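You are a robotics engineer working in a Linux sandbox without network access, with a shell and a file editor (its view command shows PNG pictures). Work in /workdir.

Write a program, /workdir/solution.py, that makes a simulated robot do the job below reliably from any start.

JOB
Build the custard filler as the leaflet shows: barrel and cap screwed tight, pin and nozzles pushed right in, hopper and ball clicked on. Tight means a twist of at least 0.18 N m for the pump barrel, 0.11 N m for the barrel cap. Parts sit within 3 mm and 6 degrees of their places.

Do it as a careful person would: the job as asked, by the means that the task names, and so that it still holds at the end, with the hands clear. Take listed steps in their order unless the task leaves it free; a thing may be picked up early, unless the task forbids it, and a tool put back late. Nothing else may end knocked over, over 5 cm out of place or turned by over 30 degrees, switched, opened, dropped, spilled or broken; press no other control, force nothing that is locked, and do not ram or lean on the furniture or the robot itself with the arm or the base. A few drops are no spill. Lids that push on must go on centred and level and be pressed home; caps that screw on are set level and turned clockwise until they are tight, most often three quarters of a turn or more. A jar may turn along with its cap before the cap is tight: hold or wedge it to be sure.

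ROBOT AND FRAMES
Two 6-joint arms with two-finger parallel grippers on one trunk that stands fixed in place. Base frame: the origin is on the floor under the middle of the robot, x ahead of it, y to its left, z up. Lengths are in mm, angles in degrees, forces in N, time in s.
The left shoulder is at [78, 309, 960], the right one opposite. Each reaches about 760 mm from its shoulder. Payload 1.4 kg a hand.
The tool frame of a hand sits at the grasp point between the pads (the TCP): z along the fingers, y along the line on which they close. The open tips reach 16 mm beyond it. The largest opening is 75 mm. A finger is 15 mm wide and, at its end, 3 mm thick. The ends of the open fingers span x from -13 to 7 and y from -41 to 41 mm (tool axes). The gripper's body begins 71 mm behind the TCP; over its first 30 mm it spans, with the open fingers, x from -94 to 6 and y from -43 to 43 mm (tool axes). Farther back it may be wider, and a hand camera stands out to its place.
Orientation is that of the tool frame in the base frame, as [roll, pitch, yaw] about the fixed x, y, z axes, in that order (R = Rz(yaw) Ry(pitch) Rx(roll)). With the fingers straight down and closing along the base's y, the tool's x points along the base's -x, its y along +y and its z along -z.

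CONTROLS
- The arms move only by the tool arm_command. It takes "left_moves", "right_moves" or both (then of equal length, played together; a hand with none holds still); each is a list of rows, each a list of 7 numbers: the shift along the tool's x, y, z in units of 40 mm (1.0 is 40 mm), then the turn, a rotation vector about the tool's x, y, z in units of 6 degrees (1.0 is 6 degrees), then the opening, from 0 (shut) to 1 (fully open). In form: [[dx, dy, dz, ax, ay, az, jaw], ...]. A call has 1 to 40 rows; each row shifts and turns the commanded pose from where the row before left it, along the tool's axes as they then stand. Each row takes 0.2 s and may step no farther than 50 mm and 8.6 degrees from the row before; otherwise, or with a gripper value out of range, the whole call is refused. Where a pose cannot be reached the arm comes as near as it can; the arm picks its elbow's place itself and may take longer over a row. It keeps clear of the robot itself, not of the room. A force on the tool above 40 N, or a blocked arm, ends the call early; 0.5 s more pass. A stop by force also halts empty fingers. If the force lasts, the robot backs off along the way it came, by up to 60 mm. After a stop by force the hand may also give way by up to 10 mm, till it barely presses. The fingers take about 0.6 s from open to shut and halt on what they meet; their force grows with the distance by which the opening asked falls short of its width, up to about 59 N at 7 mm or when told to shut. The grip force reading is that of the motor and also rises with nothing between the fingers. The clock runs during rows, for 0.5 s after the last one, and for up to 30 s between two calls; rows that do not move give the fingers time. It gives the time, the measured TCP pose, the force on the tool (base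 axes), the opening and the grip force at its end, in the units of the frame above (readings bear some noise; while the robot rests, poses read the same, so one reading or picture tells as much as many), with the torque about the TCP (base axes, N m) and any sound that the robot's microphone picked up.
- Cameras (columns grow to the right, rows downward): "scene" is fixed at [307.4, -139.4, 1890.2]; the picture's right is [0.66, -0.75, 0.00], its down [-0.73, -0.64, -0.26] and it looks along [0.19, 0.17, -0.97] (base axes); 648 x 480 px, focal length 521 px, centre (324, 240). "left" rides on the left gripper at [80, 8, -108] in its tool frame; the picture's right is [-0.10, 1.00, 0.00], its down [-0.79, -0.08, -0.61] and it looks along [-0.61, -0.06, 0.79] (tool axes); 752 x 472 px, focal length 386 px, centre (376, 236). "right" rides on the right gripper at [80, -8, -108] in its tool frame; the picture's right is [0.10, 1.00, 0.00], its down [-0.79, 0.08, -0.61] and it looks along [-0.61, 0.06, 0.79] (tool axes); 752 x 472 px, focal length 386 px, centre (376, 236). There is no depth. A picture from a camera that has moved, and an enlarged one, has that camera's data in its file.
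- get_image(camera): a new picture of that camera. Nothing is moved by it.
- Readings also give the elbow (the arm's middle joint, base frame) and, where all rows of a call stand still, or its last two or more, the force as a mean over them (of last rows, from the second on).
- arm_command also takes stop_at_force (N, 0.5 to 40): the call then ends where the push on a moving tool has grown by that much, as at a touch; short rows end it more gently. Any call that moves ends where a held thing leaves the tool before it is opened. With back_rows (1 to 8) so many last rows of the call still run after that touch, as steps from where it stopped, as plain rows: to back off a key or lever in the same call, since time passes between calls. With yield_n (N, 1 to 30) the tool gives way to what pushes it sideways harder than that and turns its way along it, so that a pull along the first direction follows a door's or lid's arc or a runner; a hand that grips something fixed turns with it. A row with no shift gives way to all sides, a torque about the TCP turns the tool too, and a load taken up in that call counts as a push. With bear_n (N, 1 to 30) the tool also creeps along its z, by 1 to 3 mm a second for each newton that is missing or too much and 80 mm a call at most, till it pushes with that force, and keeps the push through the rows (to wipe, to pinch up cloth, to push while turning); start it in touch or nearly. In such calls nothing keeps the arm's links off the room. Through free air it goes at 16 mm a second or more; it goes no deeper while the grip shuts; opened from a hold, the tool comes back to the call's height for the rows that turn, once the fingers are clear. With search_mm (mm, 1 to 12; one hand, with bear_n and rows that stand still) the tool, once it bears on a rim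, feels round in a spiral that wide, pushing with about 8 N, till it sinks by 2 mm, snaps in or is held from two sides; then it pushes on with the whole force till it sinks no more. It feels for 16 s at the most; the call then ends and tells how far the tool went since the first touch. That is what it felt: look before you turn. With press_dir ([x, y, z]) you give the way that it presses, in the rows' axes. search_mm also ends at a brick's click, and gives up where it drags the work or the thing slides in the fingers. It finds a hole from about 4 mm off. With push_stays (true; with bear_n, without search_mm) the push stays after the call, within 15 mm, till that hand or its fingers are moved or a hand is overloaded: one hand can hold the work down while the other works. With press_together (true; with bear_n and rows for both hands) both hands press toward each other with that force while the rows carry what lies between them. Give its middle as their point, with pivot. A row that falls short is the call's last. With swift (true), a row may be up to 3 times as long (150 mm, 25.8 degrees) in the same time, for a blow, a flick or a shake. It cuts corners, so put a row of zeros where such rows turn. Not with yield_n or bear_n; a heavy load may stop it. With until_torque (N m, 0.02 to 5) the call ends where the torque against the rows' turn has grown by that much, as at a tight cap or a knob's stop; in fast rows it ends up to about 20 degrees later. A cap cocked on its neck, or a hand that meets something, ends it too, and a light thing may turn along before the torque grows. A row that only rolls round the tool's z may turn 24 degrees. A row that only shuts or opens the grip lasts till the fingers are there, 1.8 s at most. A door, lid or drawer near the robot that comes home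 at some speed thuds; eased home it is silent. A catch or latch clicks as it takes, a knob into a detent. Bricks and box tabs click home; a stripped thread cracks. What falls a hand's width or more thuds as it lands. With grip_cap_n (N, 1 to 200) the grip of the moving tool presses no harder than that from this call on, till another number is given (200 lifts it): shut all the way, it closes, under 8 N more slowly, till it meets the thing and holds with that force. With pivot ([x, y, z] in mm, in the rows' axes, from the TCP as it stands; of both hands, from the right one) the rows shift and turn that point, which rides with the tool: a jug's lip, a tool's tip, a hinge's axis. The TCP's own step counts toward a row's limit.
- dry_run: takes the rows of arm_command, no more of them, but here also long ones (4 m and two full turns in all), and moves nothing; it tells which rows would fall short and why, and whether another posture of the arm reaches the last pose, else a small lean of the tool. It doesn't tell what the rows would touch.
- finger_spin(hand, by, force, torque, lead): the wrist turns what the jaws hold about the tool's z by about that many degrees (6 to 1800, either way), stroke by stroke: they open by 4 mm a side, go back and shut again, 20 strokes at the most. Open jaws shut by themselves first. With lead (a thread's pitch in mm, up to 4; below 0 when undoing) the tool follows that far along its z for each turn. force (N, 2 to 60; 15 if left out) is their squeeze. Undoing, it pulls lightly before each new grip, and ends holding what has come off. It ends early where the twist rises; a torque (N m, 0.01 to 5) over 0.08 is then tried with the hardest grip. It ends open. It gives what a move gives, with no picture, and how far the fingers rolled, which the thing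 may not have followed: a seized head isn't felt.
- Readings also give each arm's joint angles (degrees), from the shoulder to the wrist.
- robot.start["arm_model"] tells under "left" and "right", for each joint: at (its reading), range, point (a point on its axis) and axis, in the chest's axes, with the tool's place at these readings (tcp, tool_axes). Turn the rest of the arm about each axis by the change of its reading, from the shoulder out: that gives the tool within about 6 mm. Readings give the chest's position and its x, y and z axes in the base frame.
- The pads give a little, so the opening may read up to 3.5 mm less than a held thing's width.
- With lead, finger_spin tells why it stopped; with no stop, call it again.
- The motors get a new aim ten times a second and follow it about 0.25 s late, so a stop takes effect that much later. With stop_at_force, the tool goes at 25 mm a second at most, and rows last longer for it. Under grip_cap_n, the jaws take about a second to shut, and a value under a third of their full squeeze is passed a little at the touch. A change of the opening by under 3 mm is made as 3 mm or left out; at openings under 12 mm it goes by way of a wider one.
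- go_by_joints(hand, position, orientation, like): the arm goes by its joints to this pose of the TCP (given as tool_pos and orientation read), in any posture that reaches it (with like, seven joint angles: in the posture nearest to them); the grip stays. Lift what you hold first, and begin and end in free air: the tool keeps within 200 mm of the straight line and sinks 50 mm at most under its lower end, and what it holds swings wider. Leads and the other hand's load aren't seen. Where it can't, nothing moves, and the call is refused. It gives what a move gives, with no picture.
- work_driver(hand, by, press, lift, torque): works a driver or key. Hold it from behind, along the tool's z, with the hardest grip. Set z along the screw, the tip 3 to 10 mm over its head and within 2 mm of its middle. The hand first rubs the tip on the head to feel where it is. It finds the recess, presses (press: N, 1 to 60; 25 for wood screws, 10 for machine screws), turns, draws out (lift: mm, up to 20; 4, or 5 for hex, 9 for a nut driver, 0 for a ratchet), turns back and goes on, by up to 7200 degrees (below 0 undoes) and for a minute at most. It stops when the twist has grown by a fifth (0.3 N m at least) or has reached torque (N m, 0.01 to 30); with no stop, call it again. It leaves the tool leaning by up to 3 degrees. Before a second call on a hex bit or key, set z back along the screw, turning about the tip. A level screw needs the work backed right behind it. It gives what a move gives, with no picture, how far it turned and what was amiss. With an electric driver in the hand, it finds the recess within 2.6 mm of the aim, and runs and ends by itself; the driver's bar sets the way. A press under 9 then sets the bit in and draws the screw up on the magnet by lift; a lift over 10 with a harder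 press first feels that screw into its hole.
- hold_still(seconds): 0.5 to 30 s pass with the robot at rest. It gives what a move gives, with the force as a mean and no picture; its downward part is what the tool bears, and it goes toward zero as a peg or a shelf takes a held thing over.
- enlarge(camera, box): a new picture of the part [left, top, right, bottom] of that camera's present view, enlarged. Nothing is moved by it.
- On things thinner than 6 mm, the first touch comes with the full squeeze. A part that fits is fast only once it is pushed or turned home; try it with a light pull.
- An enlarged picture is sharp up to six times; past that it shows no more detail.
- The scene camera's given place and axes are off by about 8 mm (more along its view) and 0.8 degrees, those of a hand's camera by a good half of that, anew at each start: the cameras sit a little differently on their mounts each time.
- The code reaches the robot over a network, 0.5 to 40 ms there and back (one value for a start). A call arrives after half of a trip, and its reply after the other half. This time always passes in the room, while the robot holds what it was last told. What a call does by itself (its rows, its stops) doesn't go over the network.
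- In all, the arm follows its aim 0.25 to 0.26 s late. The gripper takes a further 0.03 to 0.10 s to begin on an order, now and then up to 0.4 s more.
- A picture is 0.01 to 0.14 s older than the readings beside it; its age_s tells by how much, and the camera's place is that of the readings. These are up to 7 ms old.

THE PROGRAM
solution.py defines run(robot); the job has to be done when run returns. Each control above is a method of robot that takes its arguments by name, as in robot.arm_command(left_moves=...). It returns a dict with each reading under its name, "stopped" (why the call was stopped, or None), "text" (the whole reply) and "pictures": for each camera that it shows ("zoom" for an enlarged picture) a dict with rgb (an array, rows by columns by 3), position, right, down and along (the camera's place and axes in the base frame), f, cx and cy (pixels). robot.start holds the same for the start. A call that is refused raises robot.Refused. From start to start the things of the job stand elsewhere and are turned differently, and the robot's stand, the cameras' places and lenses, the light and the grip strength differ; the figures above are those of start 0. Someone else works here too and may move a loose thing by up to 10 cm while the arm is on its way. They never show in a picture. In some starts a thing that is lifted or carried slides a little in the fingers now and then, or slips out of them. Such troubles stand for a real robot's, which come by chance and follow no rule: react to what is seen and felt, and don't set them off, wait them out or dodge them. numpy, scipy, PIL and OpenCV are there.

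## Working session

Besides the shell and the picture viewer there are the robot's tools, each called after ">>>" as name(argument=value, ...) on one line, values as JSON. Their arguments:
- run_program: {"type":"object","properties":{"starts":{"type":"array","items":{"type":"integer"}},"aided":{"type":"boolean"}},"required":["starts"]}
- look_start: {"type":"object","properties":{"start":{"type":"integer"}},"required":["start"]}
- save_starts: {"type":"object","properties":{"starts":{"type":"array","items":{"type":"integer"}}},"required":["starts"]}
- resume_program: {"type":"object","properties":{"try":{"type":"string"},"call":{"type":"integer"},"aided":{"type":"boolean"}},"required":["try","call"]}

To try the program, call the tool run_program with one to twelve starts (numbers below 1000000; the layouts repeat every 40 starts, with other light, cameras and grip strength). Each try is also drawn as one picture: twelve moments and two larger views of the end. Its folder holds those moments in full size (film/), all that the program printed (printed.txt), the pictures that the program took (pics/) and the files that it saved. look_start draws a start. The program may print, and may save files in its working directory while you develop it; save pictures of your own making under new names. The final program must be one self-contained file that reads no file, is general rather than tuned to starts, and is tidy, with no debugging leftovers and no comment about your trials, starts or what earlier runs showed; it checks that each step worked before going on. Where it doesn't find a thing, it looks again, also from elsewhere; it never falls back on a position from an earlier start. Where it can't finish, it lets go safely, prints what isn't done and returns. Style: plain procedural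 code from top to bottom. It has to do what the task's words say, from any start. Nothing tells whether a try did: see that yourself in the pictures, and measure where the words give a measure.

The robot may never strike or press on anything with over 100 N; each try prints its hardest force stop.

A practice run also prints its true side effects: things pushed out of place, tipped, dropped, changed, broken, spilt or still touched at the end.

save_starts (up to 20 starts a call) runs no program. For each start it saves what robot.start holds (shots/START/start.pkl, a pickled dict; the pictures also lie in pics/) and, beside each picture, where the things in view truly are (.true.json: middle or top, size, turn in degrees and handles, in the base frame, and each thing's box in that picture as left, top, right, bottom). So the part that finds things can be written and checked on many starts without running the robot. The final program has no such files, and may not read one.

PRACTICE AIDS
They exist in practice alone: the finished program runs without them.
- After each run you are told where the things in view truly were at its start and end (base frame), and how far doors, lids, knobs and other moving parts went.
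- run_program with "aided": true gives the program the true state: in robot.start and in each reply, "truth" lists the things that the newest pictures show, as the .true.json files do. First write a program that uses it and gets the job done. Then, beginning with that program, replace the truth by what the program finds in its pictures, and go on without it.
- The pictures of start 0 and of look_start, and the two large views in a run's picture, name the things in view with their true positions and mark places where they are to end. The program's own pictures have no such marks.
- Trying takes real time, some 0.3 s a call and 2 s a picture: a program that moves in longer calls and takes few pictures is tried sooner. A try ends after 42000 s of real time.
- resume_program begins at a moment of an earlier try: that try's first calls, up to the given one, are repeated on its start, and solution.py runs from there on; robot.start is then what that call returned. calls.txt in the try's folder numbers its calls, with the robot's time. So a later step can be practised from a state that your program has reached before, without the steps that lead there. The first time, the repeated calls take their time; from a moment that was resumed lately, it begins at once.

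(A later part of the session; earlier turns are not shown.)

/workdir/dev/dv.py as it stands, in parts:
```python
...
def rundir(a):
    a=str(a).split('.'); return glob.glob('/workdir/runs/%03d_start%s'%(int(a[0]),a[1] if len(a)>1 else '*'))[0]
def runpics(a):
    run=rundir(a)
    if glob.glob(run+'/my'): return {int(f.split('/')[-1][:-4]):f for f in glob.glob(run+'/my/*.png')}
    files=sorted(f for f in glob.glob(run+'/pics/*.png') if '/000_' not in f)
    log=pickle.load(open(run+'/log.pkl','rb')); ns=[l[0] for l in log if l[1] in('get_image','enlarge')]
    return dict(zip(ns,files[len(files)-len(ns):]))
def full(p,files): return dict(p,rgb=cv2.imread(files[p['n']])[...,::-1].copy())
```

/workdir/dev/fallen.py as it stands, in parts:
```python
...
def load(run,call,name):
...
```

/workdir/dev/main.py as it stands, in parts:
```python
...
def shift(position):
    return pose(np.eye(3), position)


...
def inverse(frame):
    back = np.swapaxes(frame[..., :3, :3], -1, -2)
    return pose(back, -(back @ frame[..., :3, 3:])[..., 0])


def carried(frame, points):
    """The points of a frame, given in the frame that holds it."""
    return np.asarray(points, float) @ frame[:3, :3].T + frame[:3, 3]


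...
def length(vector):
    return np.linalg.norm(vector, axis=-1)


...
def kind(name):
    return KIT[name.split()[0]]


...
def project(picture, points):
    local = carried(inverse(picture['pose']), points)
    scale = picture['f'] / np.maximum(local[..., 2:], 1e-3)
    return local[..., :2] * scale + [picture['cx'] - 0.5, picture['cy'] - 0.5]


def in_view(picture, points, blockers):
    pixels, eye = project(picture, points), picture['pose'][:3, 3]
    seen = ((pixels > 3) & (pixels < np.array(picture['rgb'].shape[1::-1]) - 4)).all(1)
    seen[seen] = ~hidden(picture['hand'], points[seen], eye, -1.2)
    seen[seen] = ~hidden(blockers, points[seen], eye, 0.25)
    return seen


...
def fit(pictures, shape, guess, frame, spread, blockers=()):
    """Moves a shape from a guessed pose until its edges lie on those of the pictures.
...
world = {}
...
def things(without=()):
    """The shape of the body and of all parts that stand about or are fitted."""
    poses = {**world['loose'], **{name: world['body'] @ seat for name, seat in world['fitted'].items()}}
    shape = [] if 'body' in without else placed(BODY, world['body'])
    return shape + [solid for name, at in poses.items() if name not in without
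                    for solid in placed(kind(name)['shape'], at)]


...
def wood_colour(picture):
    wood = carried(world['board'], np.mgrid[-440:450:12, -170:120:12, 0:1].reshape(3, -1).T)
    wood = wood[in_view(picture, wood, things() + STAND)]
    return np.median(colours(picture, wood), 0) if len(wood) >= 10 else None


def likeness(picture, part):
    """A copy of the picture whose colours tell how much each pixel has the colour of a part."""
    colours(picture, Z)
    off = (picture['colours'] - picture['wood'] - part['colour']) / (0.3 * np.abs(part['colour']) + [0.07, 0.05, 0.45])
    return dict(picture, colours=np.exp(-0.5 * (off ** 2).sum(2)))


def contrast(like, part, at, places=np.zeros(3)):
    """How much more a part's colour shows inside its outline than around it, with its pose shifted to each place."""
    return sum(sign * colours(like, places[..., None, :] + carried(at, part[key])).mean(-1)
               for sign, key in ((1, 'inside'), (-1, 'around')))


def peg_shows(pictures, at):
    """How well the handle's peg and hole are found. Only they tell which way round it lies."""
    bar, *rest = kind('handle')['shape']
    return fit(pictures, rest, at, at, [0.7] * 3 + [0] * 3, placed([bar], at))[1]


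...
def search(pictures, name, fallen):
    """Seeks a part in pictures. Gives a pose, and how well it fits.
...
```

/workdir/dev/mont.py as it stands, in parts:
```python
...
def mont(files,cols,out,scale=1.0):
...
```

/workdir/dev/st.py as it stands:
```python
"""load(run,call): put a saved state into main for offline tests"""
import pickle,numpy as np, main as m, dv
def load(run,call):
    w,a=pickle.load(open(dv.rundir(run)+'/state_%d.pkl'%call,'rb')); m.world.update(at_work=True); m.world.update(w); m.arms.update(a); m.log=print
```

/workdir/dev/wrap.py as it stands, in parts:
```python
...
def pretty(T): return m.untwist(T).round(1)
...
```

```bash
cd /workdir/dev; sed -n 301,600p src/g_handling.py
```

```text
    part = kind(name)
    for _ in range(8):
        if short_of(hand, name) < part['drop'] + 1.5:
            return
        back = max(short_of(hand, name) - 14, part['drop'] - 1)
        glide(hand, tool_before(hand, name, back), 35)
        log('feed', round(back, 1), misfit(hand, name).round(1), arms[hand]['force'])  #dev
        if short_of(hand, name) > back + 4:
            rock(hand, name, 3.5)
            if short_of(hand, name) > back + 4:
                return


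def hold_body(hand, name):
    """Bears down on the body with one hand, while the other stays with the part that it is about to push."""
    arms[OTHER[hand]]['stays'] = arm_shape(OTHER[hand])
    spots = [(x, -112, 12) for x in (-100, -70, -40, -15)]  # only the plate's front keeps the pin's high push from tipping it
    spots += [(60, -112, 12)] if name == 'pin' else [(x, -60, 12) for x, _, _ in spots] + [(0, 0, 206)]
    tool = world['body'] @ plan_touch(hand, spots, [abs(x - SEATS[name][0]) / 400 for x, _, _ in spots])
    open_jaw(hand, 0)
    travel(hand, shift(30 * Z) @ tool)
    glide(hand, shift(-6 * Z) @ tool, 35)
    push(hand, tool_of(hand), carried(tool_of(hand), FINGER_CORNER), np.outer(np.linspace(2, 30, 10), -Z))
    log('holding', untwist(inverse(tool) @ tool_of(hand)).round(1), arms[hand]['force'])  #dev


def release_body(hand):
    relax(hand)
    glide(hand, shift(30 * Z) @ tool_of(hand))
    travel(hand, HOME)
    arms[OTHER[hand]]['stays'] = []


def press(hand, name, depth=3.5, advance=1.0):
    """Pushes the held part on, harder and harder, until it snaps in or, as a plain push fit, has come within depth
    of its seat and then gone on by less than advance."""
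    arm, snaps, force, left = arms[hand], world['snaps'], 12 if name == 'ball' else 4, 99
    for _ in range(12):
        if kind(name)['fit'] == 'push':
            rock(hand, name, force)
        else:
            push(hand, tool_before(hand, name, short_of(hand, name)), held_pose(hand)[:3, 3],
                 np.outer(force - np.array([3, 2, 1, 0, 0, 0]), way_of(name)))
        if world['snaps'] > snaps:
            world['clicked'].add(name)
            return relax(hand)
        look(hand, name)
        left, last = short_of(hand, name), left
        aim, tool = links(hand, [arm['aim'], arm['read']])[-1][:, :3, 3]
        log('PUSH', round(force), misfit(hand, name).round(1), arms[hand]['force'], length(aim - tool).round()); truth(name)  #dev
        if kind(name)['fit'] == 'push' and left < depth and last - left < advance:
            return relax(hand)
        if not arm['aim_known']:
            break
        force = min(force + 4, force * STRAIN / length(aim - tool), 36)
    raise Trouble('the %s does not go home' % name)


def centre(hand, name, tolerance):
    """Moves the held part by sight until it is within a tolerance, along each of the body's axes, of its seat."""
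    lead = np.zeros(3)
    for _ in range(6):
        look(hand, name)
        error = SEATS[name] - carried(inverse(world['body']), held_pose(hand)[:3, 3])
        log('centre', error.round(1))  #dev
        if np.all(np.abs(error) < tolerance):
            return
        lead = 0.7 * lead + error * (np.abs(error) > tolerance) * 0.8
        glide(hand, shift(world['body'][:3, :3] @ (error + lead)) @ tool_of(hand), 25)


def shift_grip(hand, name, back):
    """Takes a part that sticks in its seat that much farther back, so that the fingers do not meet the body."""
    at, tool = held_pose(hand), shift(-back * way_of(name)) @ tool_of(hand)
    open_jaw(hand, kind(name)['width'] + 14)
    glide(hand, tool, 30)
    if not grasp(hand, name, at, tool, kind(name)['squeeze']):
        raise Trouble('the %s has left the fingers' % name)


def see_seated(hand, name):
    """Measures where a part that has been let go sits: at its seat, on the way in or cocked. Gives that pose in the
    body's frame, or None."""
    part, close, best = kind(name), look(hand, name, 2), (None, 0)
    blockers, along = placed(BODY, world['body']) + assembly(name), np.abs(part['way'])
    guesses = [(part['drop'] * bool(part['tight']) / 2, np.eye(4), [*(1.5 + 1.5 * along), 2, 2, 1])]
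    for axis in (0 * X, X, -X, Y, -Y):
        guesses.append((part['entry'] / 2, turn(axis, 17), [*(3 + part['entry'] / 3 * along), 7, 7, 3]))
    for k, (back, cocked, spread) in enumerate(guesses):
        guess = world['body'] @ seat_of(name) @ shift(-back * part['way']) @ cocked
        result = fit([close], part['shape'], guess, guess @ shift(part['middle']), spread, blockers)
        best = result if result[1] > best[1] + 0.06 else best
        if best[1] > (0.6 if k > 1 else 0.5):
            break
    log('SEATED', name, round(best[1], 2), best[1] and untwist(inverse(world['body'] @ shift(SEATS[name])) @ best[0]).round(1), best[1] and verr(name, inverse(world['body']) @ best[0]))  #dev
    return inverse(world['body']) @ best[0] if best[1] > 0.38 else None


def reach_down(hand, name, tools, merits, gap):
    """Comes down with open fingers to the best of some poses at a part's seat. Gives it, and the pose above it."""
    eases = ease(hand, shift(np.outer([0, 40], Z)) @ world['body'] @ tools[:, None], gap, things([name]))
    if eases.max() <= 0:
        raise Trouble('there is no room for the hand at the %s' % name)
    tool = tools[np.argmax(np.where(eases > 0, eases + merits - tools[:, 2, 2], -99))]
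    over = shift((SEATS[name][2] + kind(name)['entry'] + 30 - tool[2, 3]) * Z) @ tool
    open_jaw(hand, gap)
    come_near(hand, name, shift(10 * Z) @ over)
    settle(hand, world['body'] @ over)
    look(hand, name)
    glide(hand, world['body'] @ tool, 30)
    return world['body'] @ tool, world['body'] @ over


def push_ring(hand, name, high):
    """Pushes a ring that hangs cocked on its boss down, with a finger on each side and both toward its high side."""
    ways = np.array([pointing(heading, tilt) for heading in range(0, 360, 10) for tilt in (6, 18, 30, 42)])
    across = np.cross(ways[:, :3, 1], Z)
    spots = SEATS[name] + Z + 7 * np.clip(2 * across @ high, -1, 1)[:, None] * across
    _, over = reach_down(hand, name, shift(spots) @ ways @ shift(-FINGER_CORNER), 2 * np.abs(ways[:, :3, 1] @ high), 39)
    glide(hand, shift(14 * world['body'][:3, :3] @ high - 8 * Z) @ tool_of(hand), 25)
    log('ring push', high.round(1), pretty(inverse(world['body']) @ tool_of(hand)), carried(inverse(world['body'] @ shift(SEATS[name])) @ tool_of(hand), FINGER_CORNER).round(1))  #dev
    glide(hand, over)


def retake_ring(hand, name, high):
    """Takes a ring that is hooked on the top of its boss up again, by its high side."""
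    part = kind(name)
    level = shift(SEATS[name] + (part['drop'] + 1) * Z - 2 * high)
    tools = (level @ part['turns'][:, None] @ part['grasps']).reshape(-1, 4, 4)
    tool, over = reach_down(hand, name, tools, ((tools @ [*FINGERTIP, 1])[:, :3] - level[:3, 3]) @ high / 4, 24)
    if grasp(hand, name, world['body'] @ level, tool, part['squeeze']):
        del world['fitted'][name]
    else:
        open_jaw(hand, 24)
    glide(hand, over)


def sits_well(name, at):
    """Whether a pose in the body's frame is as near to a part's seat as it need be for the work to go on."""
    part = kind(name)
    error = untwist(inverse(shift(SEATS[name])) @ at)
    lateral, back = length(np.cross(error[:3], part['way'])), -error[:3] @ part['way']
    slant = length(error[3:] if part['axis'] is None else np.cross(error[3:], part['axis']))
    most = {'handle': (3.3, 2.5, 4), 'tray': (4, 2.8, 2.2), 'spring': (5, 6, 12), 'piston': (5, 5, 9)}.get(name, (4, 3.5, 5))
    return np.all(np.array([lateral, abs(back) - 7 * bool(part['tight']), slant]) < most)


def inspect(hand, name):
    """How a part that has been let go sits, if need be seen from elsewhere too: its pose in the body's frame, or None."""
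    seen, seat = None, carried(world['body'], SEATS[name] + kind(name)['middle'])
    for view in (None, (190, 30), (190, 20, 30), (190, 40, -30)):
        tool = view and viewpoint(hand, seat, *view)
        if tool is not None:
            open_jaw(hand, 75)
            travel(hand, tool)
        elif view:
            continue
        at = see_seated(hand, name)
        if at is not None and (sits_well(name, at) or seen is not None and length(at[:3, 3] - seen[:3, 3]) < 2):
            return at
        seen = seen if at is None else at
    return seen


def check_seat(hand, name):
    """Makes sure that a part that has been let go sits in its seat. One that does not is counted as loose again."""
    at = inspect(hand, name)
    for pushes in range(8 * name.startswith('ring')):
        if at is None or sits_well(name, at) or length(at[:2, 3] - SEATS[name][:2]) > 10:
            break
        high = -at[:3, 2] * [1, 1, 0] / (length(at[:2, 2]) + 1e-6)
        if pushes >= 3 and at[2, 3] + 18 * length(at[:2, 2]) > SEATS[name][2] + 17.5:
            retake_ring(hand, name, high)
        else:
            push_ring(hand, name, high)
        if arms[hand]['held'] or pushes == 7:
            raise Trouble('the %s hangs on its boss' % name)
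        at = inspect(hand, name)
    if at is not None and sits_well(name, at):
        world['fitted'][name] = at
        return
    del world['fitted'][name]
    if at is None:
        find_again(name, carried(world['body'], SEATS[name]))
    else:
        world['loose'][name] = world['body'] @ at
    raise Trouble('the %s does not sit right' % name)


def bring(name):
    """Takes a part up, unless a hand has it already, and steers it into the mouth of its seat. Gives that hand."""
    hand = next((hand for hand in SIDE if arms[hand]['held'] == name), None)
    while hand is None:
        hand, place = pick(name)
        if place is not None:
            hand = set_down(hand, place)
    if not entered(hand, name):
        come_near(hand, name, inverse(world['body']) @ tool_before(hand, name, kind(name)['entry'] + 20))
        enter(hand, name)
    save('entered ' + name)  #dev
    return hand


def push_home(hand, name):
    """Pushes the held pin or nozzle right in, while the other hand holds the body."""
    hold_body(OTHER[hand], name)
    if name == 'pin' and short_of(hand, name) > 14:
        press(hand, name, 14, 99)
        shift_grip(hand, name, 12)
    press(hand, name)
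    world['fitted'][name] = shift(SEATS[name])
    release_body(OTHER[hand])


def put_in(name):
    """Puts a part into its seat and lets go of it."""
    hand, part = bring(name), kind(name)
    if part['fit'] == 'push':
        push_home(hand, name)
    else:
        feed(hand, name)
    if part['fit'] == 'loose' and short_of(hand, name) > part['drop'] + 6:
        raise Trouble('the %s sticks on its way in' % name)
    if part['fit'] == 'snap' and name not in world['clicked']:
        press(hand, name)
    world['fitted'][name] = shift(SEATS[name])
    if name in TOLERANCES:
        centre(hand, name, TOLERANCES[name])
    let_go(hand, way_of(name))
    if name != 'ball' and part['fit'] != 'push':
        check_seat(hand, name)


# ---------------------------------------------------------------- screwing

def stroke(hand, name, holds, squeeze):
    """Grips a fitted part at the first hold, turns it through the others and lets go. Gives the twist at the end."""
    arm = arms[hand]
    at = world['body'] @ shift([*SEATS[name][:2], world['fitted'][name][2, 3]])
    glide(hand, at @ holds[0], 40)
    if not grasp(hand, name, at, at @ holds[0], squeeze):
        open_jaw(hand, kind(name)['width'] + 16)
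        return 0
    follow(hand, joints_for(hand, shift(-3 * Z) @ at @ holds[1:]))
    torque = arm['torque'][2] + np.cross(tool_of(hand)[:3, 3] - at[:3, 3], arm['force'])[2] / 1000
    log('stroke', squeeze, len(holds), 'twist %.2f' % torque, untwist(inverse(at @ holds[-1]) @ tool_of(hand)).round(1), arm['force'], arm['torque'])  #dev
    if not arm['aim_known']:
        set_aim(hand, arm['read'])
    open_jaw(hand, kind(name)['width'] + 16)
    follow(hand, joints_for(hand, at @ holds[::-1]))
    return torque


def screw(name):
    """Turns a part down its thread in long strokes with a grip that slips at the end, then tight in short firm ones."""
    part, (hand, holds) = kind(name), plan_strokes(name)
    middle = holds[len(holds) // 2 - 2:][:4]
    open_jaw(hand, part['width'] + 16)
    come_near(hand, name, world['fitted'][name] @ shift(20 * Z) @ holds[len(holds) // 2])
    follow(hand, joints_for(hand, world['body'] @ world['fitted'][name] @ shift(5 * Z) @ holds[len(holds) // 2::-1]))
    turned, firm, torque, height, last = 0, 0, 0, part['drop'], np.inf
    for _ in range(30):
        at = see_seated(hand, name)
        if at is not None:
            world['fitted'][name], height = at, at[2, 3] - SEATS[name][2]
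        if firm >= 2:
            break
        stalled = height < 0.4 or height > last - 0.01 * len(holds)
        if torque > part['tight'] + 0.04 or stalled and (turned > 600 or height < 1.5):
            torque, last = stroke(hand, name, middle, 8 + 85 * part['tight']), np.inf
            firm = firm + 1 if torque > part['tight'] + 0.12 else 0
        else:
            torque, last = stroke(hand, name, holds, 75 * part['tight']), height
            turned, firm = turned + 6 * (len(holds) - 1), 0
    glide(hand, shift(30 * Z) @ tool_of(hand))
    if firm < 2 or height > 2.5:
        if height > part['drop'] - 1:  # it has not caught its thread
            world['loose'][name] = world['body'] @ world['fitted'].pop(name)
        raise Trouble('the %s does not screw tight' % name)
```

```bash
cd /workdir/dev; cat src/h_job.py; cat wrap.py go.py ed.py sm.sh lg.sh
```

```text
# ---------------------------------------------------------------- the job

def make_room():
    """Draws the body a little aside, by its post, where the robot's own stand is too close to its front."""
    if front_ease(world['body']) > 0.3:
        return
    middle, edges = world['board'] @ shift(-45 * Y), outline(BODY[:2], 500 * Z, 10)[0]
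    goals = [shift(32 * turn(Z, heading)[:3, 0]) @ middle @ turn(Z, yaw) @ inverse(middle) @ world['board']
             for heading in (-40, 0, 40) for yaw in (-18, 0, 18)]
    goal = max(goals, key=lambda at: min(front_ease(at), distance(things(['body']), carried(at, edges)).min() / 25))
    hand = nearer_hand(goal[:3, 3])
    tools = np.array([grasp_at((0, 0, 182), heading, tilt, True) for heading in (0, 180) for tilt in (6, 18, 30)])
    tool = tools[ease(hand, np.array([world['body'], goal]) @ tools[:, None], 52, things(['body'])).argmax()]
    open_jaw(hand, 52)
    come_near(hand, 'handle', shift(40 * Z) @ tool)
    look(hand, 'handle')
    glide(hand, world['body'] @ tool, 40)
    shut_jaw(hand, 60)
    glide(hand, shift(20 * Z) @ tool_of(hand), 20)
    glide(hand, shift(20 * Z) @ goal @ tool, 20)
    lag = untwist(inverse(goal) @ tool_of(hand) @ inverse(tool))
    glide(hand, shift(20 * Z) @ goal @ twist(-0.5 * lag * [1, 1, 0, 0, 0, 1]) @ tool, 20)
    relax(hand)
    world['body'] = goal @ twist(untwist(inverse(goal) @ tool_of(hand) @ inverse(tool)) * [1, 1, 0, 0, 0, 1])
    log('room', lag.round(1), pretty(inverse(goal) @ world['body'])); truth()  #dev
    open_jaw(hand, 52)
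    glide(hand, shift(40 * Z) @ tool_of(hand))
    look(hand, 'handle', 6)
    log('room', pretty(inverse(goal) @ world['body'])); truth()  #dev


def ease_off():
    """Takes all strain off, and frees the hands that hold no part. Gives a hand that has lost its part, or None."""
    loser = None
    for hand in sorted(SIDE, key=lambda hand: not arms[hand]['held']):
        arm, name = arms[hand], arms[hand]['held']
        if arm['home']:
            continue
        relax(hand)
        set_aim(hand, resting(hand))
        if name in world['fitted']:
            let_go(hand, way_of(name))
        elif name and not holding(hand):
            loser, world['loose'][name] = hand, held_pose(hand)
            let_go(hand)
        elif not name or not entered(hand, name):
            glide(hand, shift(30 * Z) @ tool_of(hand))
    for hand in SIDE:
        if arms[OTHER[hand]]['stays']:
            travel(hand, HOME)
            arms[OTHER[hand]]['stays'] = []
    return loser


def find_body_again():
    """Seeks the body with the scene camera, in case it has been moved."""
    for hand in SIDE:
        travel(hand, HOME)
    at, quality = find_body()
    moved = at @ inverse(world['body_in_scene']) @ world['board']
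    if quality > 0.42 and length(moved[:2, 3] - world['body'][:2, 3]) > 10:
        world['body'] = shift((moved[:3, 3] - world['board'][:3, 3]) * [1, 1, 0] + world['board'][:3, 3]) @ pose(moved[:3, :3], 0 * Z)
    world['body_lost'] = False


def recover(name, tries):
    """Gets ready for another try at a part. After two tries with one grasp, the part is set down to be taken anew."""
    loser = ease_off()
    hand = next((hand for hand in SIDE if arms[hand]['held']), None)
    stuck = hand and kind(name)['fit'] == 'push' and entered(hand, name)
    if hand and not stuck:
        pressed = name == 'lid' and name not in world['clicked'] and entered(hand, name)
        if entered(hand, name):
            glide(hand, shift((kind(name)['entry'] + 15 - short_of(hand, name)) * Z) @ tool_of(hand), 40)
        if pressed or tries % 2 == 0:
            put_aside(hand)
        if pressed:  # a hopper that has gone down without its click has to be lifted before it can click
            world['loose']['hopper'] = world['body'] @ world['fitted'].pop('hopper')
            world['done'].remove('hopper')
    if world['body_lost'] and not stuck:
        find_body_again()
    if loser:
        if length(world['loose'][name][:2, 3] - carried(world['body'], SEATS[name])[:2]) < 25:
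            world['fitted'][name] = inverse(world['body']) @ world['loose'].pop(name)
            check_seat(loser, name)
        else:
            find_again(name, carried(world['loose'][name], kind(name)['middle']))


def build():
    """Fits the parts in the leaflet's order, with a few more tries for each where something goes wrong."""
    tries, name, troubled = dict.fromkeys(SEATS, 0), None, False
    while len(world['done']) < len(SEATS):
        try:
            if troubled:
                recover(name, tries[name])
            name, troubled = next(name for name in SEATS if name not in world['done']), False
            if not world['fitted'] and not tries[name]:
                make_room()
            if name not in world['fitted']:
                put_in(name)
            if kind(name)['tight']:
                save('set ' + name)  #dev
                screw(name)
            world['done'].append(name)
            truth(name); save(name)  #dev
        except (Trouble, ValueError, controls.Refused) as trouble:
            log('TROUBLE', trouble, __import__('traceback').format_exc() if isinstance(trouble, ValueError) else ''); save('trouble')  #dev
            tries[name], troubled = tries[name] + 1, True
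            if tries[name] == 6:
                raise Trouble(trouble)


def stand_back():
    """Sets down what the hands hold and takes them home."""
    ease_off()
    for hand, arm in arms.items():
        if arm['held'] and entered(hand, arm['held']):
            let_go(hand, way_of(arm['held']))
        elif arm['held']:
            put_aside(hand)
    for hand, arm in arms.items():
        if not arm['home']:
            travel(hand, HOME)


def run(robot):
    global controls
    controls = robot
    world.clear()
    world['done'] = []
    try:
        try:
            get_ready()
            build()
        finally:
            stand_back()
    except (Trouble, robot.Refused) as trouble:
        print('Stopped: %s.' % trouble)
    missing = [name for name in SEATS if name not in world['done']]
    print('Not done: %s.' % ', '.join(missing) if missing else 'The custard filler is built.')
"""dev wrapper: logs calls, draws fits, saves state for resuming"""
import os, sys, pickle, time, traceback, glob, json
import numpy as np, cv2
import main as m, dv
class Rob:
    def __init__(s,robot,n=0): s.r=robot; s.start=robot.start; s.Refused=robot.Refused; s.n=n; s.t=robot.start.get('time',0); s.log=[]; s.truth=robot.start.get('truth')
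    def __getattr__(s,name):
        def f(**k):
            r=getattr(s.r,name)(**k)
            if name!='dry_run': s.n+=1
            s.t=r.get('time',s.t)
            if r.get('truth'): s.truth=r['truth']
            if r.get('stopped'): log('STOPPED',r['stopped'])
            for l in r.get('text','').split('\n'):
                if any(w in l for w in ('sound','hear','click','thud','crack','leant')): log('SOUND',l)
            for p in r.get('pictures',{}).values():
                p['n']=s.n
                if name in('get_image','enlarge'): os.makedirs('my',exist_ok=True); cv2.imwrite('my/%d.png'%s.n,p['rgb'][...,::-1],[cv2.IMWRITE_PNG_COMPRESSION,1])
            s.log.append((s.n,name,k,{a:b for a,b in r.items() if a!='pictures'}))
            return r
        return f
T0=time.time()
def log(*a):
    with open('dev.txt','a') as f: print('[%d %.0fs r%.0f]'%(m.controls.n,m.controls.t,time.time()-T0),*a,file=f)
def name_of(shape):
    return 'body' if shape is m.BODY else next((k for k,v in m.KIT.items() if v['shape'] is shape),'other')
def pretty(T): return m.untwist(T).round(1)
FITS=[]; quiet=[0]
def hook():
    fit=m.fit
    def fit2(pictures,shape,guess,frame,spread,blockers=()):
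        at,q=fit(pictures,shape,guess,frame,spread,blockers)
        if not quiet[0]:
            log('  fit',name_of(shape),[p.get('n') for p in pictures],'q %.2f'%q,'d',m.untwist(m.inverse(frame)@at@m.inverse(guess)@frame).round(1))
            FITS.append(([{k:v for k,v in p.items() if k in('n','f','cx','cy','pose','hand')} for p in pictures],name_of(shape),shape,guess,frame,spread,blockers,at,q))
        return at,q
    m.fit=fit2
    for fn in ('search','find_body'):
        def w(f,fn):
            def g(*a,**k):
                quiet[0]+=1
                try: r=f(*a,**k)
                finally: quiet[0]-=1
                log(' ',fn,a[1:2],'%.2f'%r[1],None if r[0] is None else pretty(m.inverse(m.world.get('board',np.eye(4)))@r[0]))
                if a and r[0] is not None and r[1]>0.5: FITS.append(([{k:v for k,v in p.items() if k in('n','f','cx','cy','pose','hand')} for p in a[0]],a[1],m.kind(a[1])['shape'],r[0],r[0],None,m.things([a[1]]),r[0],r[1]))
                return r
            return g
        setattr(m,fn,w(getattr(m,fn),fn))
    m.log=log; m.save=save; m.truth=truth; m.pretty=pretty
def save(tag):
    w={k:v for k,v in m.world.items() if k!='cameras'}; w['cameras']={c:{a:b for a,b in p.items() if a!='rgb'} for c,p in m.world['cameras'].items()}
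    pickle.dump((w,m.arms),open('state_%d.pkl'%m.controls.n,'wb')); log('STATE',tag)
def truth(*names):
    t={}
    for x in m.controls.truth or []: t.setdefault(x['name'],[]).append(x)
    if 'filler body' not in t: return
    b=t['filler body'][0]; B=m.shift(b['centre'])@m.turn(m.Z,b['yaw'])@m.shift([-2.5,45,-103])
    key={'tray':'drip','lid':'hopper top','ball':'ball'}
    names=[key.get(n.split()[0],n.split()[0]) for n in names]
    log('TRUTH body',b['centre'],b['yaw'],b['tilt'],[(x['name'],(m.carried(m.inverse(B),x['centre'])).round().astype(int).tolist(),round(x['yaw']-b['yaw']),x['tilt']) for n in t for x in t[n] if n!='filler body' and abs(m.carried(m.inverse(B),x['centre'])[0])<140 and (not names or any(w in n for w in names))])
def begin(robot,resume=None):
    m.controls=Rob(robot,resume[1] if resume else 0); hook()
    if resume:
        w,a=pickle.load(open(glob.glob('/workdir/runs/%03d_start%s/state_%d.pkl'%(resume[0],resume[2] if len(resume)>2 else '*',resume[1]))[0],'rb')); m.world.update(at_work=True,snaps=0,clicked=set(),cradles=[],body_lost=False,done=list(w['fitted']),body_in_scene=w['board']); m.world.update(w); m.arms.update(a); [(x.setdefault('stays',[]),x.setdefault('lean',np.eye(4))) for x in a.values()]; m.world['body']=m.twist(m.untwist(m.world['body']))
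def end():
    pickle.dump(FITS,open('fits.pkl','wb')); pickle.dump(m.controls.log,open('log.pkl','wb'))
def guarded(f):
    try: f()
    except Exception: log(traceback.format_exc()); print(traceback.format_exc()[-200:])
    finally: end()
NAMES={'ring':'seal ring','cone':'valve cone','barrel':'pump barrel','spring':'return spring','piston':'piston','cap':'barrel cap','collar':'dose collar','handle':'pump handle','pin':'pivot pin','ball':'ball grip','tray':'drip catcher','nozzle':'filling nozzle','hopper':'custard hopper','lid':'hopper top'}
def centre(name):
    p=m.outline(m.kind(name)['shape'],np.array([300.,200,100]),1)[0]; c=(p.min(0)+p.max(0))/2
    if name=='lid': c[2]=15
    return c
def verr_of(tr,name,at):
    """measured minus true centre, body frame; at is in the body frame"""
    b=[x for x in tr or [] if x['name']=='filler body']; c=[x for x in tr or [] if x['name']==NAMES[name.split()[0]]]
    if not b or not c: return ''
    B=m.shift(b[0]['centre'])@m.turn(m.Z,b[0]['yaw'])@m.shift([-2.5,45,-103])
    return min((m.carried(at,centre(name))-m.carried(m.inverse(B),x['centre']) for x in c),key=m.length).round(1)
def verr(name,at): return 'verr %s'%verr_of(m.controls.truth,name,at)
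m.verr=verr
def compare(name,tag):
    at=m.inverse(m.world['body'])@m.world['loose'][name]; tr=m.controls.truth or []
    c=[x for x in tr if x['name']==NAMES[name.split()[0]]]; p=m.carried(m.world['loose'][name],centre(name))
    c=min(c,key=lambda x:m.length(x['centre']-p),default=None); ax=m.world['loose'][name][:3,1 if m.kind(name)['axis'] is m.Y else 2]
    log('CMP',tag,name,'est',p.round(),'tilt',round(np.degrees(np.arccos(ax[2]))),'head',round(np.degrees(np.arctan2(ax[1],ax[0]))),'true',c and (c['centre'],c['tilt'],c['yaw']))
def drop_test(name,where,height,rescue=True):
    log('DROPTEST',name,where,height)
    try:
        hand,place=m.pick(name); arm=m.arms[hand]
        rng=np.random.default_rng(m.controls.n)
        spots=[m.carried(m.world['body'],[x,-80,0]) for x in (-60,-20,60,0)] if where=='plate' else sorted([p[:3,3] for p in m.free_places(name,yaws=(0,))],key=lambda p:m.length(p-m.held_pose(hand)[:3,3])+rng.random()*150)
        for s in spots:
            tool=m.shift(s+height*m.Z-m.held_pose(hand)[:3,3])@m.tool_of(hand); j=m.joints_for(hand,tool)
            if m.room_in_joints(j)>3 and m.clearance(hand,[j],arm['gap'],m.things(),m.load_of(hand))[0]>8: m.travel(hand,tool); break
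        near=m.carried(m.held_pose(hand),m.kind(name)['middle']); log('drop at',near.round())
        m.let_go(hand); save('dropped '+name)
        m.find_again(name,near); compare(name,'found'); save('found '+name)
        for k in range(4*rescue):
            hand,place=m.pick(name)
            if place is None: log('RESCUED',name,k); m.put_aside(hand); break
            m.set_down(hand,place); m.snap(hand); compare(name,'set')
    except Exception:
        log('FAILED',name,traceback.format_exc()[-300:]); save('failed')
        try:
            m.ease_off()
            for hand in m.SIDE:
                if m.arms[hand]['held']: m.let_go(hand)
        except Exception: log(traceback.format_exc()[-300:])
"""go.py RUN CALL 'python code' : writes the dev solution (self-contained unless it resumes); go.py alone: the whole job"""
import sys, subprocess
subprocess.run(['python3','/workdir/dev/build.py'],check=True)
if len(sys.argv)==1: sys.argv+=['-','0','m.job_with_saves()']
res=None if sys.argv[1]=='-' else (int(sys.argv[1].split('.')[0]),int(sys.argv[2]))+tuple(sys.argv[1].split('.')[1:])
body=''.join('    '+l+'\n' for l in sys.argv[3].split('\n'))
if sys.argv[3]=='m.job_with_saves()':
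    body="    g=m.get_ready; m.get_ready=lambda:(g(),save('ready')); m.run(m.controls)\n"
main=open('/workdir/dev/main.py').read(); wrap=open('/workdir/dev/wrap.py').read().replace('import main as m, dv','import main as m')
open('/workdir/solution.py','w').write("import sys, types\nfor n,s in (('main',%r),('wrap',%r)):\n    sys.modules[n]=types.ModuleType(n); exec(compile(s,'/workdir/dev/'+n+'.py','exec'),sys.modules[n].__dict__)\nfrom wrap import *\nfrom main import *\nfrom wrap import log\ndef job():\n"%(main,wrap)+body+"def run(robot):\n    begin(robot,%r); guarded(job)\n"%(res,))
def path(p): return '/workdir/dev/src/'+p+('' if p.endswith('.py') else '.py')
def sub(p,a,b,n=1):
    s=open(path(p)).read(); assert a in s,(p,a); open(path(p),'w').write(s.replace(a,b) if n==0 else s.replace(a,b,n))
def between(p,a,b,new):
    s=open(path(p)).read(); i=s.index(a); j=s.index(b,i) if b else len(s); open(path(p),'w').write(s[:i]+new+s[j:])
#!/bin/bash
# sm.sh RUN : one-line timeline and the troubles of each start of a run
for d in /workdir/runs/$(printf %03d $1)_start*; do echo "== $(basename $d)"; 
grep "STATE" $d/dev.txt | grep -v "entered\|trouble\|STATE set" | sed 's/\[\([0-9]*\) \([0-9]*\)s r[0-9]*\] STATE \(.*\)/\3@\1/' | tr '\n' ' '; echo
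grep "TROUBLE\|STOPPED\|Error\|thud\|crack\|Trouble:" $d/dev.txt | cut -c1-140; tail -1 $d/dev.txt | cut -c1-24; done
#!/bin/bash
# lg.sh RUN [grep -v pattern]
cat /workdir/runs/$(printf %03d ${1%.*})_start$( [[ $1 == *.* ]] && echo ${1#*.} || echo '*')/dev.txt | grep -v "${2:-    glide}" | sed 's/ r[0-9]*\]/]/; s/  */ /g; s/\[ /[/g; s/ \]/]/g'
```

```bash
cd /workdir/dev; cat t23.py; cat t24.py; ls /workdir/shots | head -50; ls /workdir/runs | awk -F_ '{print $2}' | sort | uniq -c
```

```text
import st, sys, time, pickle, glob, numpy as np, main as m, dv, cv2
from main import *
import wrap
for run in sys.argv[1:]:
    d=dv.rundir(run); call=min(int(f.split('_')[-1][:-4]) for f in glob.glob(d+'/state_*.pkl')); st.load(run,call)
    F=pickle.load(open(d+'/fits.pkl','rb')); files=dv.runpics(run)
    pics=[dv.full(p,files) for p in next(f for f in F if f[5] is None)[0]]
    old=world['loose']; world['loose']={}; t0=time.time(); out=[]
    for p in pics: p['wood']=wood_colour(p)
    for name in sorted(SEATS, key=lambda name: list(KIT).index(name.split()[0])):
        at,w=search(pics,name,False)
        if w>0.55: world['loose'][name]=at
        out.append('%s %.2f/%s'%(name,w,'-' if at is None else '%.0f'%min(length(at[:3,3]-v[:3,3])+(kind(name)['axis'] is not Z and name!='tray')*length(untwist(inverse(at)@v)[3:])/3 for k,v in old.items() if k.split()[0]==name.split()[0])))
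    print(run,'%.0fs'%(time.time()-t0),' '.join(out))
import resource; print(len(pics),'pictures; peak MB',resource.getrusage(resource.RUSAGE_SELF).ru_maxrss//1024)
def size(x): return x.nbytes if hasattr(x,'nbytes') else sum(map(size,x.values())) if isinstance(x,dict) else sum(map(size,x)) if isinstance(x,list) else 0
print([size(p)>>20 for p in pics])
import st, sys, time, pickle, glob, numpy as np, main as m, dv, cv2
from main import *
import wrap
cf=m.confirm
def c2(views,name,at,slope):
    r=cf(views,name,at,slope); print('   ',name,wrap.pretty(inverse(world['board'])@at),'->',wrap.pretty(inverse(world['board'])@r[0]),round(r[1],2)) if r[1]>0.4 else 0; return r
m.confirm=c2
run=sys.argv[1]
d=dv.rundir(run); call=min(int(f.split('_')[-1][:-4]) for f in glob.glob(d+'/state_*.pkl')); st.load(run,call)
F=pickle.load(open(d+'/fits.pkl','rb')); files=dv.runpics(run)
pics=[dv.full(p,files) for p in next(f for f in F if f[5] is None)[0]]
for p in pics: p['wood']=wood_colour(p)
ims=[]
for name in sys.argv[2:]:
    old=world['loose'].pop(name); print(name,'old',wrap.pretty(inverse(world['board'])@old))
    at,w=search(pics,name,False); world['loose'][name]=old
    c=carried(old,kind(name)['middle'])
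    P=sorted([p for p in pics if in_view(p,carried(old,kind(name)['skin']),things([name])).mean()>0.6],key=lambda p:length(p['pose'][:3,3]-c))[:3]
    for p in P:
        im=dv.draw(p,[(kind(name)['shape'],at)],things([name])); u=project(p,c).astype(int).clip([100,100],[650,370]); ims.append(cv2.resize(im[u[1]-100:u[1]+100,u[0]-100:u[0]+100],None,fx=2,fy=2)[::-1,::-1])
dv.mont(ims,3,'/workdir/view/m.png',1)
0
1
10
11
12
13
14
15
16
17
18
19
2
3
4
5
6
7
8
9
     49 start0
      9 start1
      1 start10
      2 start11
      1 start12
      2 start13
      3 start17
      1 start19
      2 start2
      2 start3
      6 start4
      2 start5
      2 start6
      4 start7
      2 start8
      2 start9
```

```bash
cd /workdir/dev; python3 - <<'E'
import json,glob,numpy as np
for s in range(20):
    f=glob.glob('/workdir/shots/%d/pics/*scene*.true.json'%s)[0]
    t=json.load(open(f)); t=t if isinstance(t,list) else t.get('things',t)
    b=[x for x in t if x['name']=='filler body']; h=[x for x in t if x['name']=='pump handle']
    if s==0: print(h)
    if b and h:
        b,h=b[0],h[0]; a=np.radians(b['yaw']); R=np.array([[np.cos(a),np.sin(a)],[-np.sin(a),np.cos(a)]])
        print(s,b['centre'],b['yaw'],'handle',(R@(np.array(h['centre'])-b['centre'])[:2]+[2.5,-45]).round(),h['centre'][2],round(h['yaw']-b['yaw'],1))
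    else: print(s,bool(b),bool(h))
E
python3 t24.py 64.8 handle
```

```text
[{'name': 'pump handle', 'centre': [642.0, -334.0, 776.0], 'size': [139.0, 16.0, 32.0], 'yaw': -91.0, 'tilt': 0, 'foot_top_z': [760.0, 792.0], 'box': [471, 296, 530, 346]}]
0 [510.0, 40.0, 855.0] -91.0 handle [374.  94.] 776.0 0.0
1 [514.0, 32.0, 855.0] -91.0 handle [375.  91.] 776.0 0.0
2 [512.0, 38.0, 855.0] -92.0 handle [375.  90.] 776.0 0.0
3 [507.0, 38.0, 855.0] -91.0 handle [377.  88.] 776.0 0.0
4 [392.0, -331.0, 855.0] -137.0 handle [375.  93.] 776.0 0.0
5 [513.0, 43.0, 855.0] -92.0 handle [375.  93.] 776.0 0.0
6 [493.0, 42.0, 855.0] -89.0 handle [376.  89.] 776.0 0.0
7 [512.0, -61.0, 855.0] -90.0 handle [374.  92.] 776.0 0.0
8 [510.0, 33.0, 855.0] -90.0 handle [376.  90.] 776.0 0.0
9 [500.0, 34.0, 855.0] -89.0 handle [374.  93.] 776.0 0.0
10 [461.0, -15.0, 855.0] -91.0 handle [375.  91.] 776.0 0.0
11 [514.0, 33.0, 855.0] -89.0 handle [375.  90.] 776.0 0.0
12 [464.0, -17.0, 855.0] -91.0 handle [374.  93.] 776.0 0.0
13 [504.0, 45.0, 855.0] -89.0 handle [377.  87.] 776.0 0.0
14 [514.0, -51.0, 855.0] -89.0 handle [375.  93.] 776.0 0.0
15 [496.0, 28.0, 855.0] -91.0 handle [374.  93.] 776.0 0.0
16 [510.0, 34.0, 855.0] -91.0 handle [375.  92.] 776.0 0.0
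17 [376.0, -328.0, 855.0] -135.0 handle [375.  90.] 776.0 0.0
18 [504.0, 34.0, 855.0] -89.0 handle [376.  89.] 776.0 0.0
19 [459.0, 80.0, 855.0] -89.0 handle [375.  92.] 776.0 0.0
handle old [-113.6  -75.4   48.8  -18.7   13.6   88.5]
```

View /workdir/view/m.png

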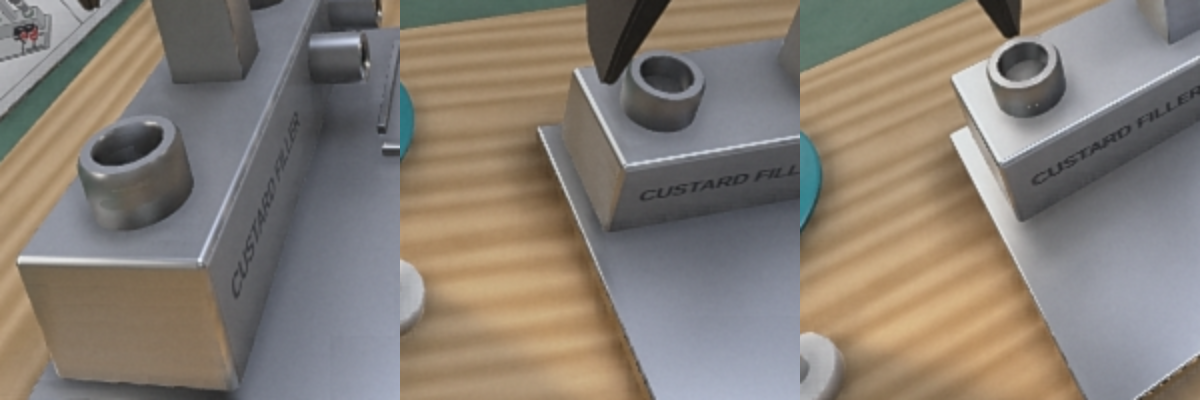

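```bash
cd /workdir/dev; cat > t25.py <<'E'
import st, sys, time, pickle, glob, numpy as np, main as m, dv, cv2
from main import *
import wrap
cf=m.confirm
def c2(views,name,at,slope):
    r=cf(views,name,at,slope); print('   ',name,wrap.pretty(inverse(world['board'])@at),'->',wrap.pretty(inverse(world['board'])@r[0]),round(r[1],2)) if r[1]>0.3 else 0; return r
m.confirm=c2
ims=[]
for run in sys.argv[1:]:
    d=dv.rundir(run); call=min(int(f.split('_')[-1][:-4]) for f in glob.glob(d+'/state_*.pkl')); st.load(run,call)
    F=pickle.load(open(d+'/fits.pkl','rb')); files=dv.runpics(run)
    pics=[dv.full(p,files) for p in next(f for f in F if f[5] is None)[0]]
    for p in pics: p['wood']=wood_colour(p)
    name='handle'; world['loose'].pop(name); print(run)
    at,w=search(pics,name,False)
    old=world['board']@shift([316.5,91,16])
    c=carried(old,kind(name)['middle'])
    P=sorted([p for p in pics if in_view(p,carried(old,kind(name)['skin']),things([name])).mean()>0.3],key=lambda p:length(p['pose'][:3,3]-c))[:3]
    for p in P:
        a,q=fit([p],kind(name)['shape'],old,shift(c),[6,6,2,0,0,3],things()); print(' true',round(in_view(p,carried(old,kind(name)['skin']),things([name])).mean(),2),round(q,2),round(peg_shows([p],a),2),round(contrast(likeness(p,kind(name)),kind(name),a),2),wrap.pretty(inverse(world['board'])@a))
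        im=p['rgb'][...,::-1].copy(); u=project(p,c).astype(int).clip([130,100],[620,370]); ims.append(cv2.resize(im[u[1]-100:u[1]+100,u[0]-130:u[0]+130],None,fx=1.5,fy=1.5)[::-1,::-1])
    ims+= [ims[-1]*0]*(3-len(P))
    del pics,P,F
dv.mont(ims,3,'/workdir/view/m.png',1)
E
python3 t25.py 64.8 64.9 64.13 61.4
```

```text
64.8
    handle [336.5  97.   16.    0.    0.    0. ] -> [326.6 102.   14.    0.    0.   19.6] 0.36
    handle [-399.5  -51.    16.     0.     0.     0. ] -> [-377.5   -9.    17.2    0.     0.    -1.3] 0.31
 true 0.98 0.42 0.11 -0.06 [319.7 101.5  18.9   0.    0.   -0.7]
 true 1.0 0.61 0.4 0.12 [319.   86.8  15.6   0.    0.   -0.6]
 true 1.0 0.63 0.42 0.13 [318.5  86.6  15.9   0.    0.    0.1]
64.9
    handle [447.5 103.   16.    0.    0.  180. ] -> [404.1 130.9  14.5   0.    0.  179.9] 0.39
    handle [336.5 101.   16.    0.    0.    0. ] -> [347.2 135.5  16.6   0.    0.    1.2] 0.4
    handle [344.5 101.   16.    0.    0.    0. ] -> [347.4 135.6  16.5   0.    0.    1.2] 0.37
    handle [479.5 107.   16.    0.    0.  180. ] -> [ 465.3  139.6   16.    -0.    -0.  -179.1] 0.34
    handle [-324.5  -13.    16.     0.     0.   180. ] -> [-330.6  -15.3   16.2    0.     0.   177.7] 0.38
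    handle [324.5 101.   16.    0.    0.    0. ] -> [293.  138.1  16.8   0.    0.    0.9] 0.42
    handle [435.5 103.   16.    0.    0.  180. ] -> [ 410.9  130.9   15.3   -0.    -0.  -179.3] 0.42
 true 0.85 0.7 0.55 0.15 [318.1  89.5  16.7   0.    0.   -0.2]
 true 1.0 0.68 0.49 0.14 [320.5  86.9  16.7   0.    0.    0.7]
 true 0.83 0.7 0.44 0.06 [319.9  88.5  16.9   0.    0.    0.1]
64.13
    handle [447.5 103.   16.    0.    0.  180. ] -> [ 441.3  105.1   16.1   -0.    -0.  -178.9] 0.55
    handle [332.5 101.   16.    0.    0.    0. ] -> [287.6 103.   15.5   0.    0.    0.8] 0.44
    handle [455.5 103.   16.    0.    0.  180. ] -> [ 442.6  106.4   14.3   -0.    -0.  -179.2] 0.52
    handle [344.5 105.   16.    0.    0.    0. ] -> [320.5  94.9  14.3   0.    0.    0.6] 0.63
    handle [435.5 107.   16.    0.    0.  180. ] -> [ 441.3  105.    15.7   -0.    -0.  -179.2] 0.52
    handle [320.5 101.   16.    0.    0.    0. ] -> [287.5 103.   15.5   0.    0.    0.8] 0.44
 true 0.93 0.7 0.5 0.09 [319.3  87.8  15.9   0.    0.   -0.1]
 true 1.0 0.65 0.4 0.1 [320.2  85.6  16.2   0.    0.    0.6]
 true 0.88 0.47 0.04 0.24 [318.5 101.4  17.8   0.    0.    0.4]
61.4
    handle [487.5 103.   16.    0.    0.  180. ] -> [441.6 107.5  15.7   0.    0.  179.9] 0.55
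    handle [364.5 101.   16.    0.    0.    0. ] -> [325.3 107.4  16.1   0.    0.   -0.2] 0.55
    handle [511.5 103.   16.    0.    0.  180. ] -> [467.4 106.4  16.1   0.    0.  179.5] 0.48
    handle [392.5 101.   16.    0.    0.    0. ] -> [345.3 109.   13.1   0.    0.    0.9] 0.49
    handle [419.5 107.   16.    0.    0.  180. ] -> [424.1 140.6  16.6   0.    0.  179.2] 0.33
 true 1.0 0.54 0.05 0.2 [317.5 104.5  18.7   0.    0.   -0.3]
 true 0.77 0.7 0.0 0.16 [318.6  91.8  16.7   0.    0.    0.2]
 true 0.67 0.66 0.37 0.11 [318.1  89.4  16.2   0.    0.    0.1]
```

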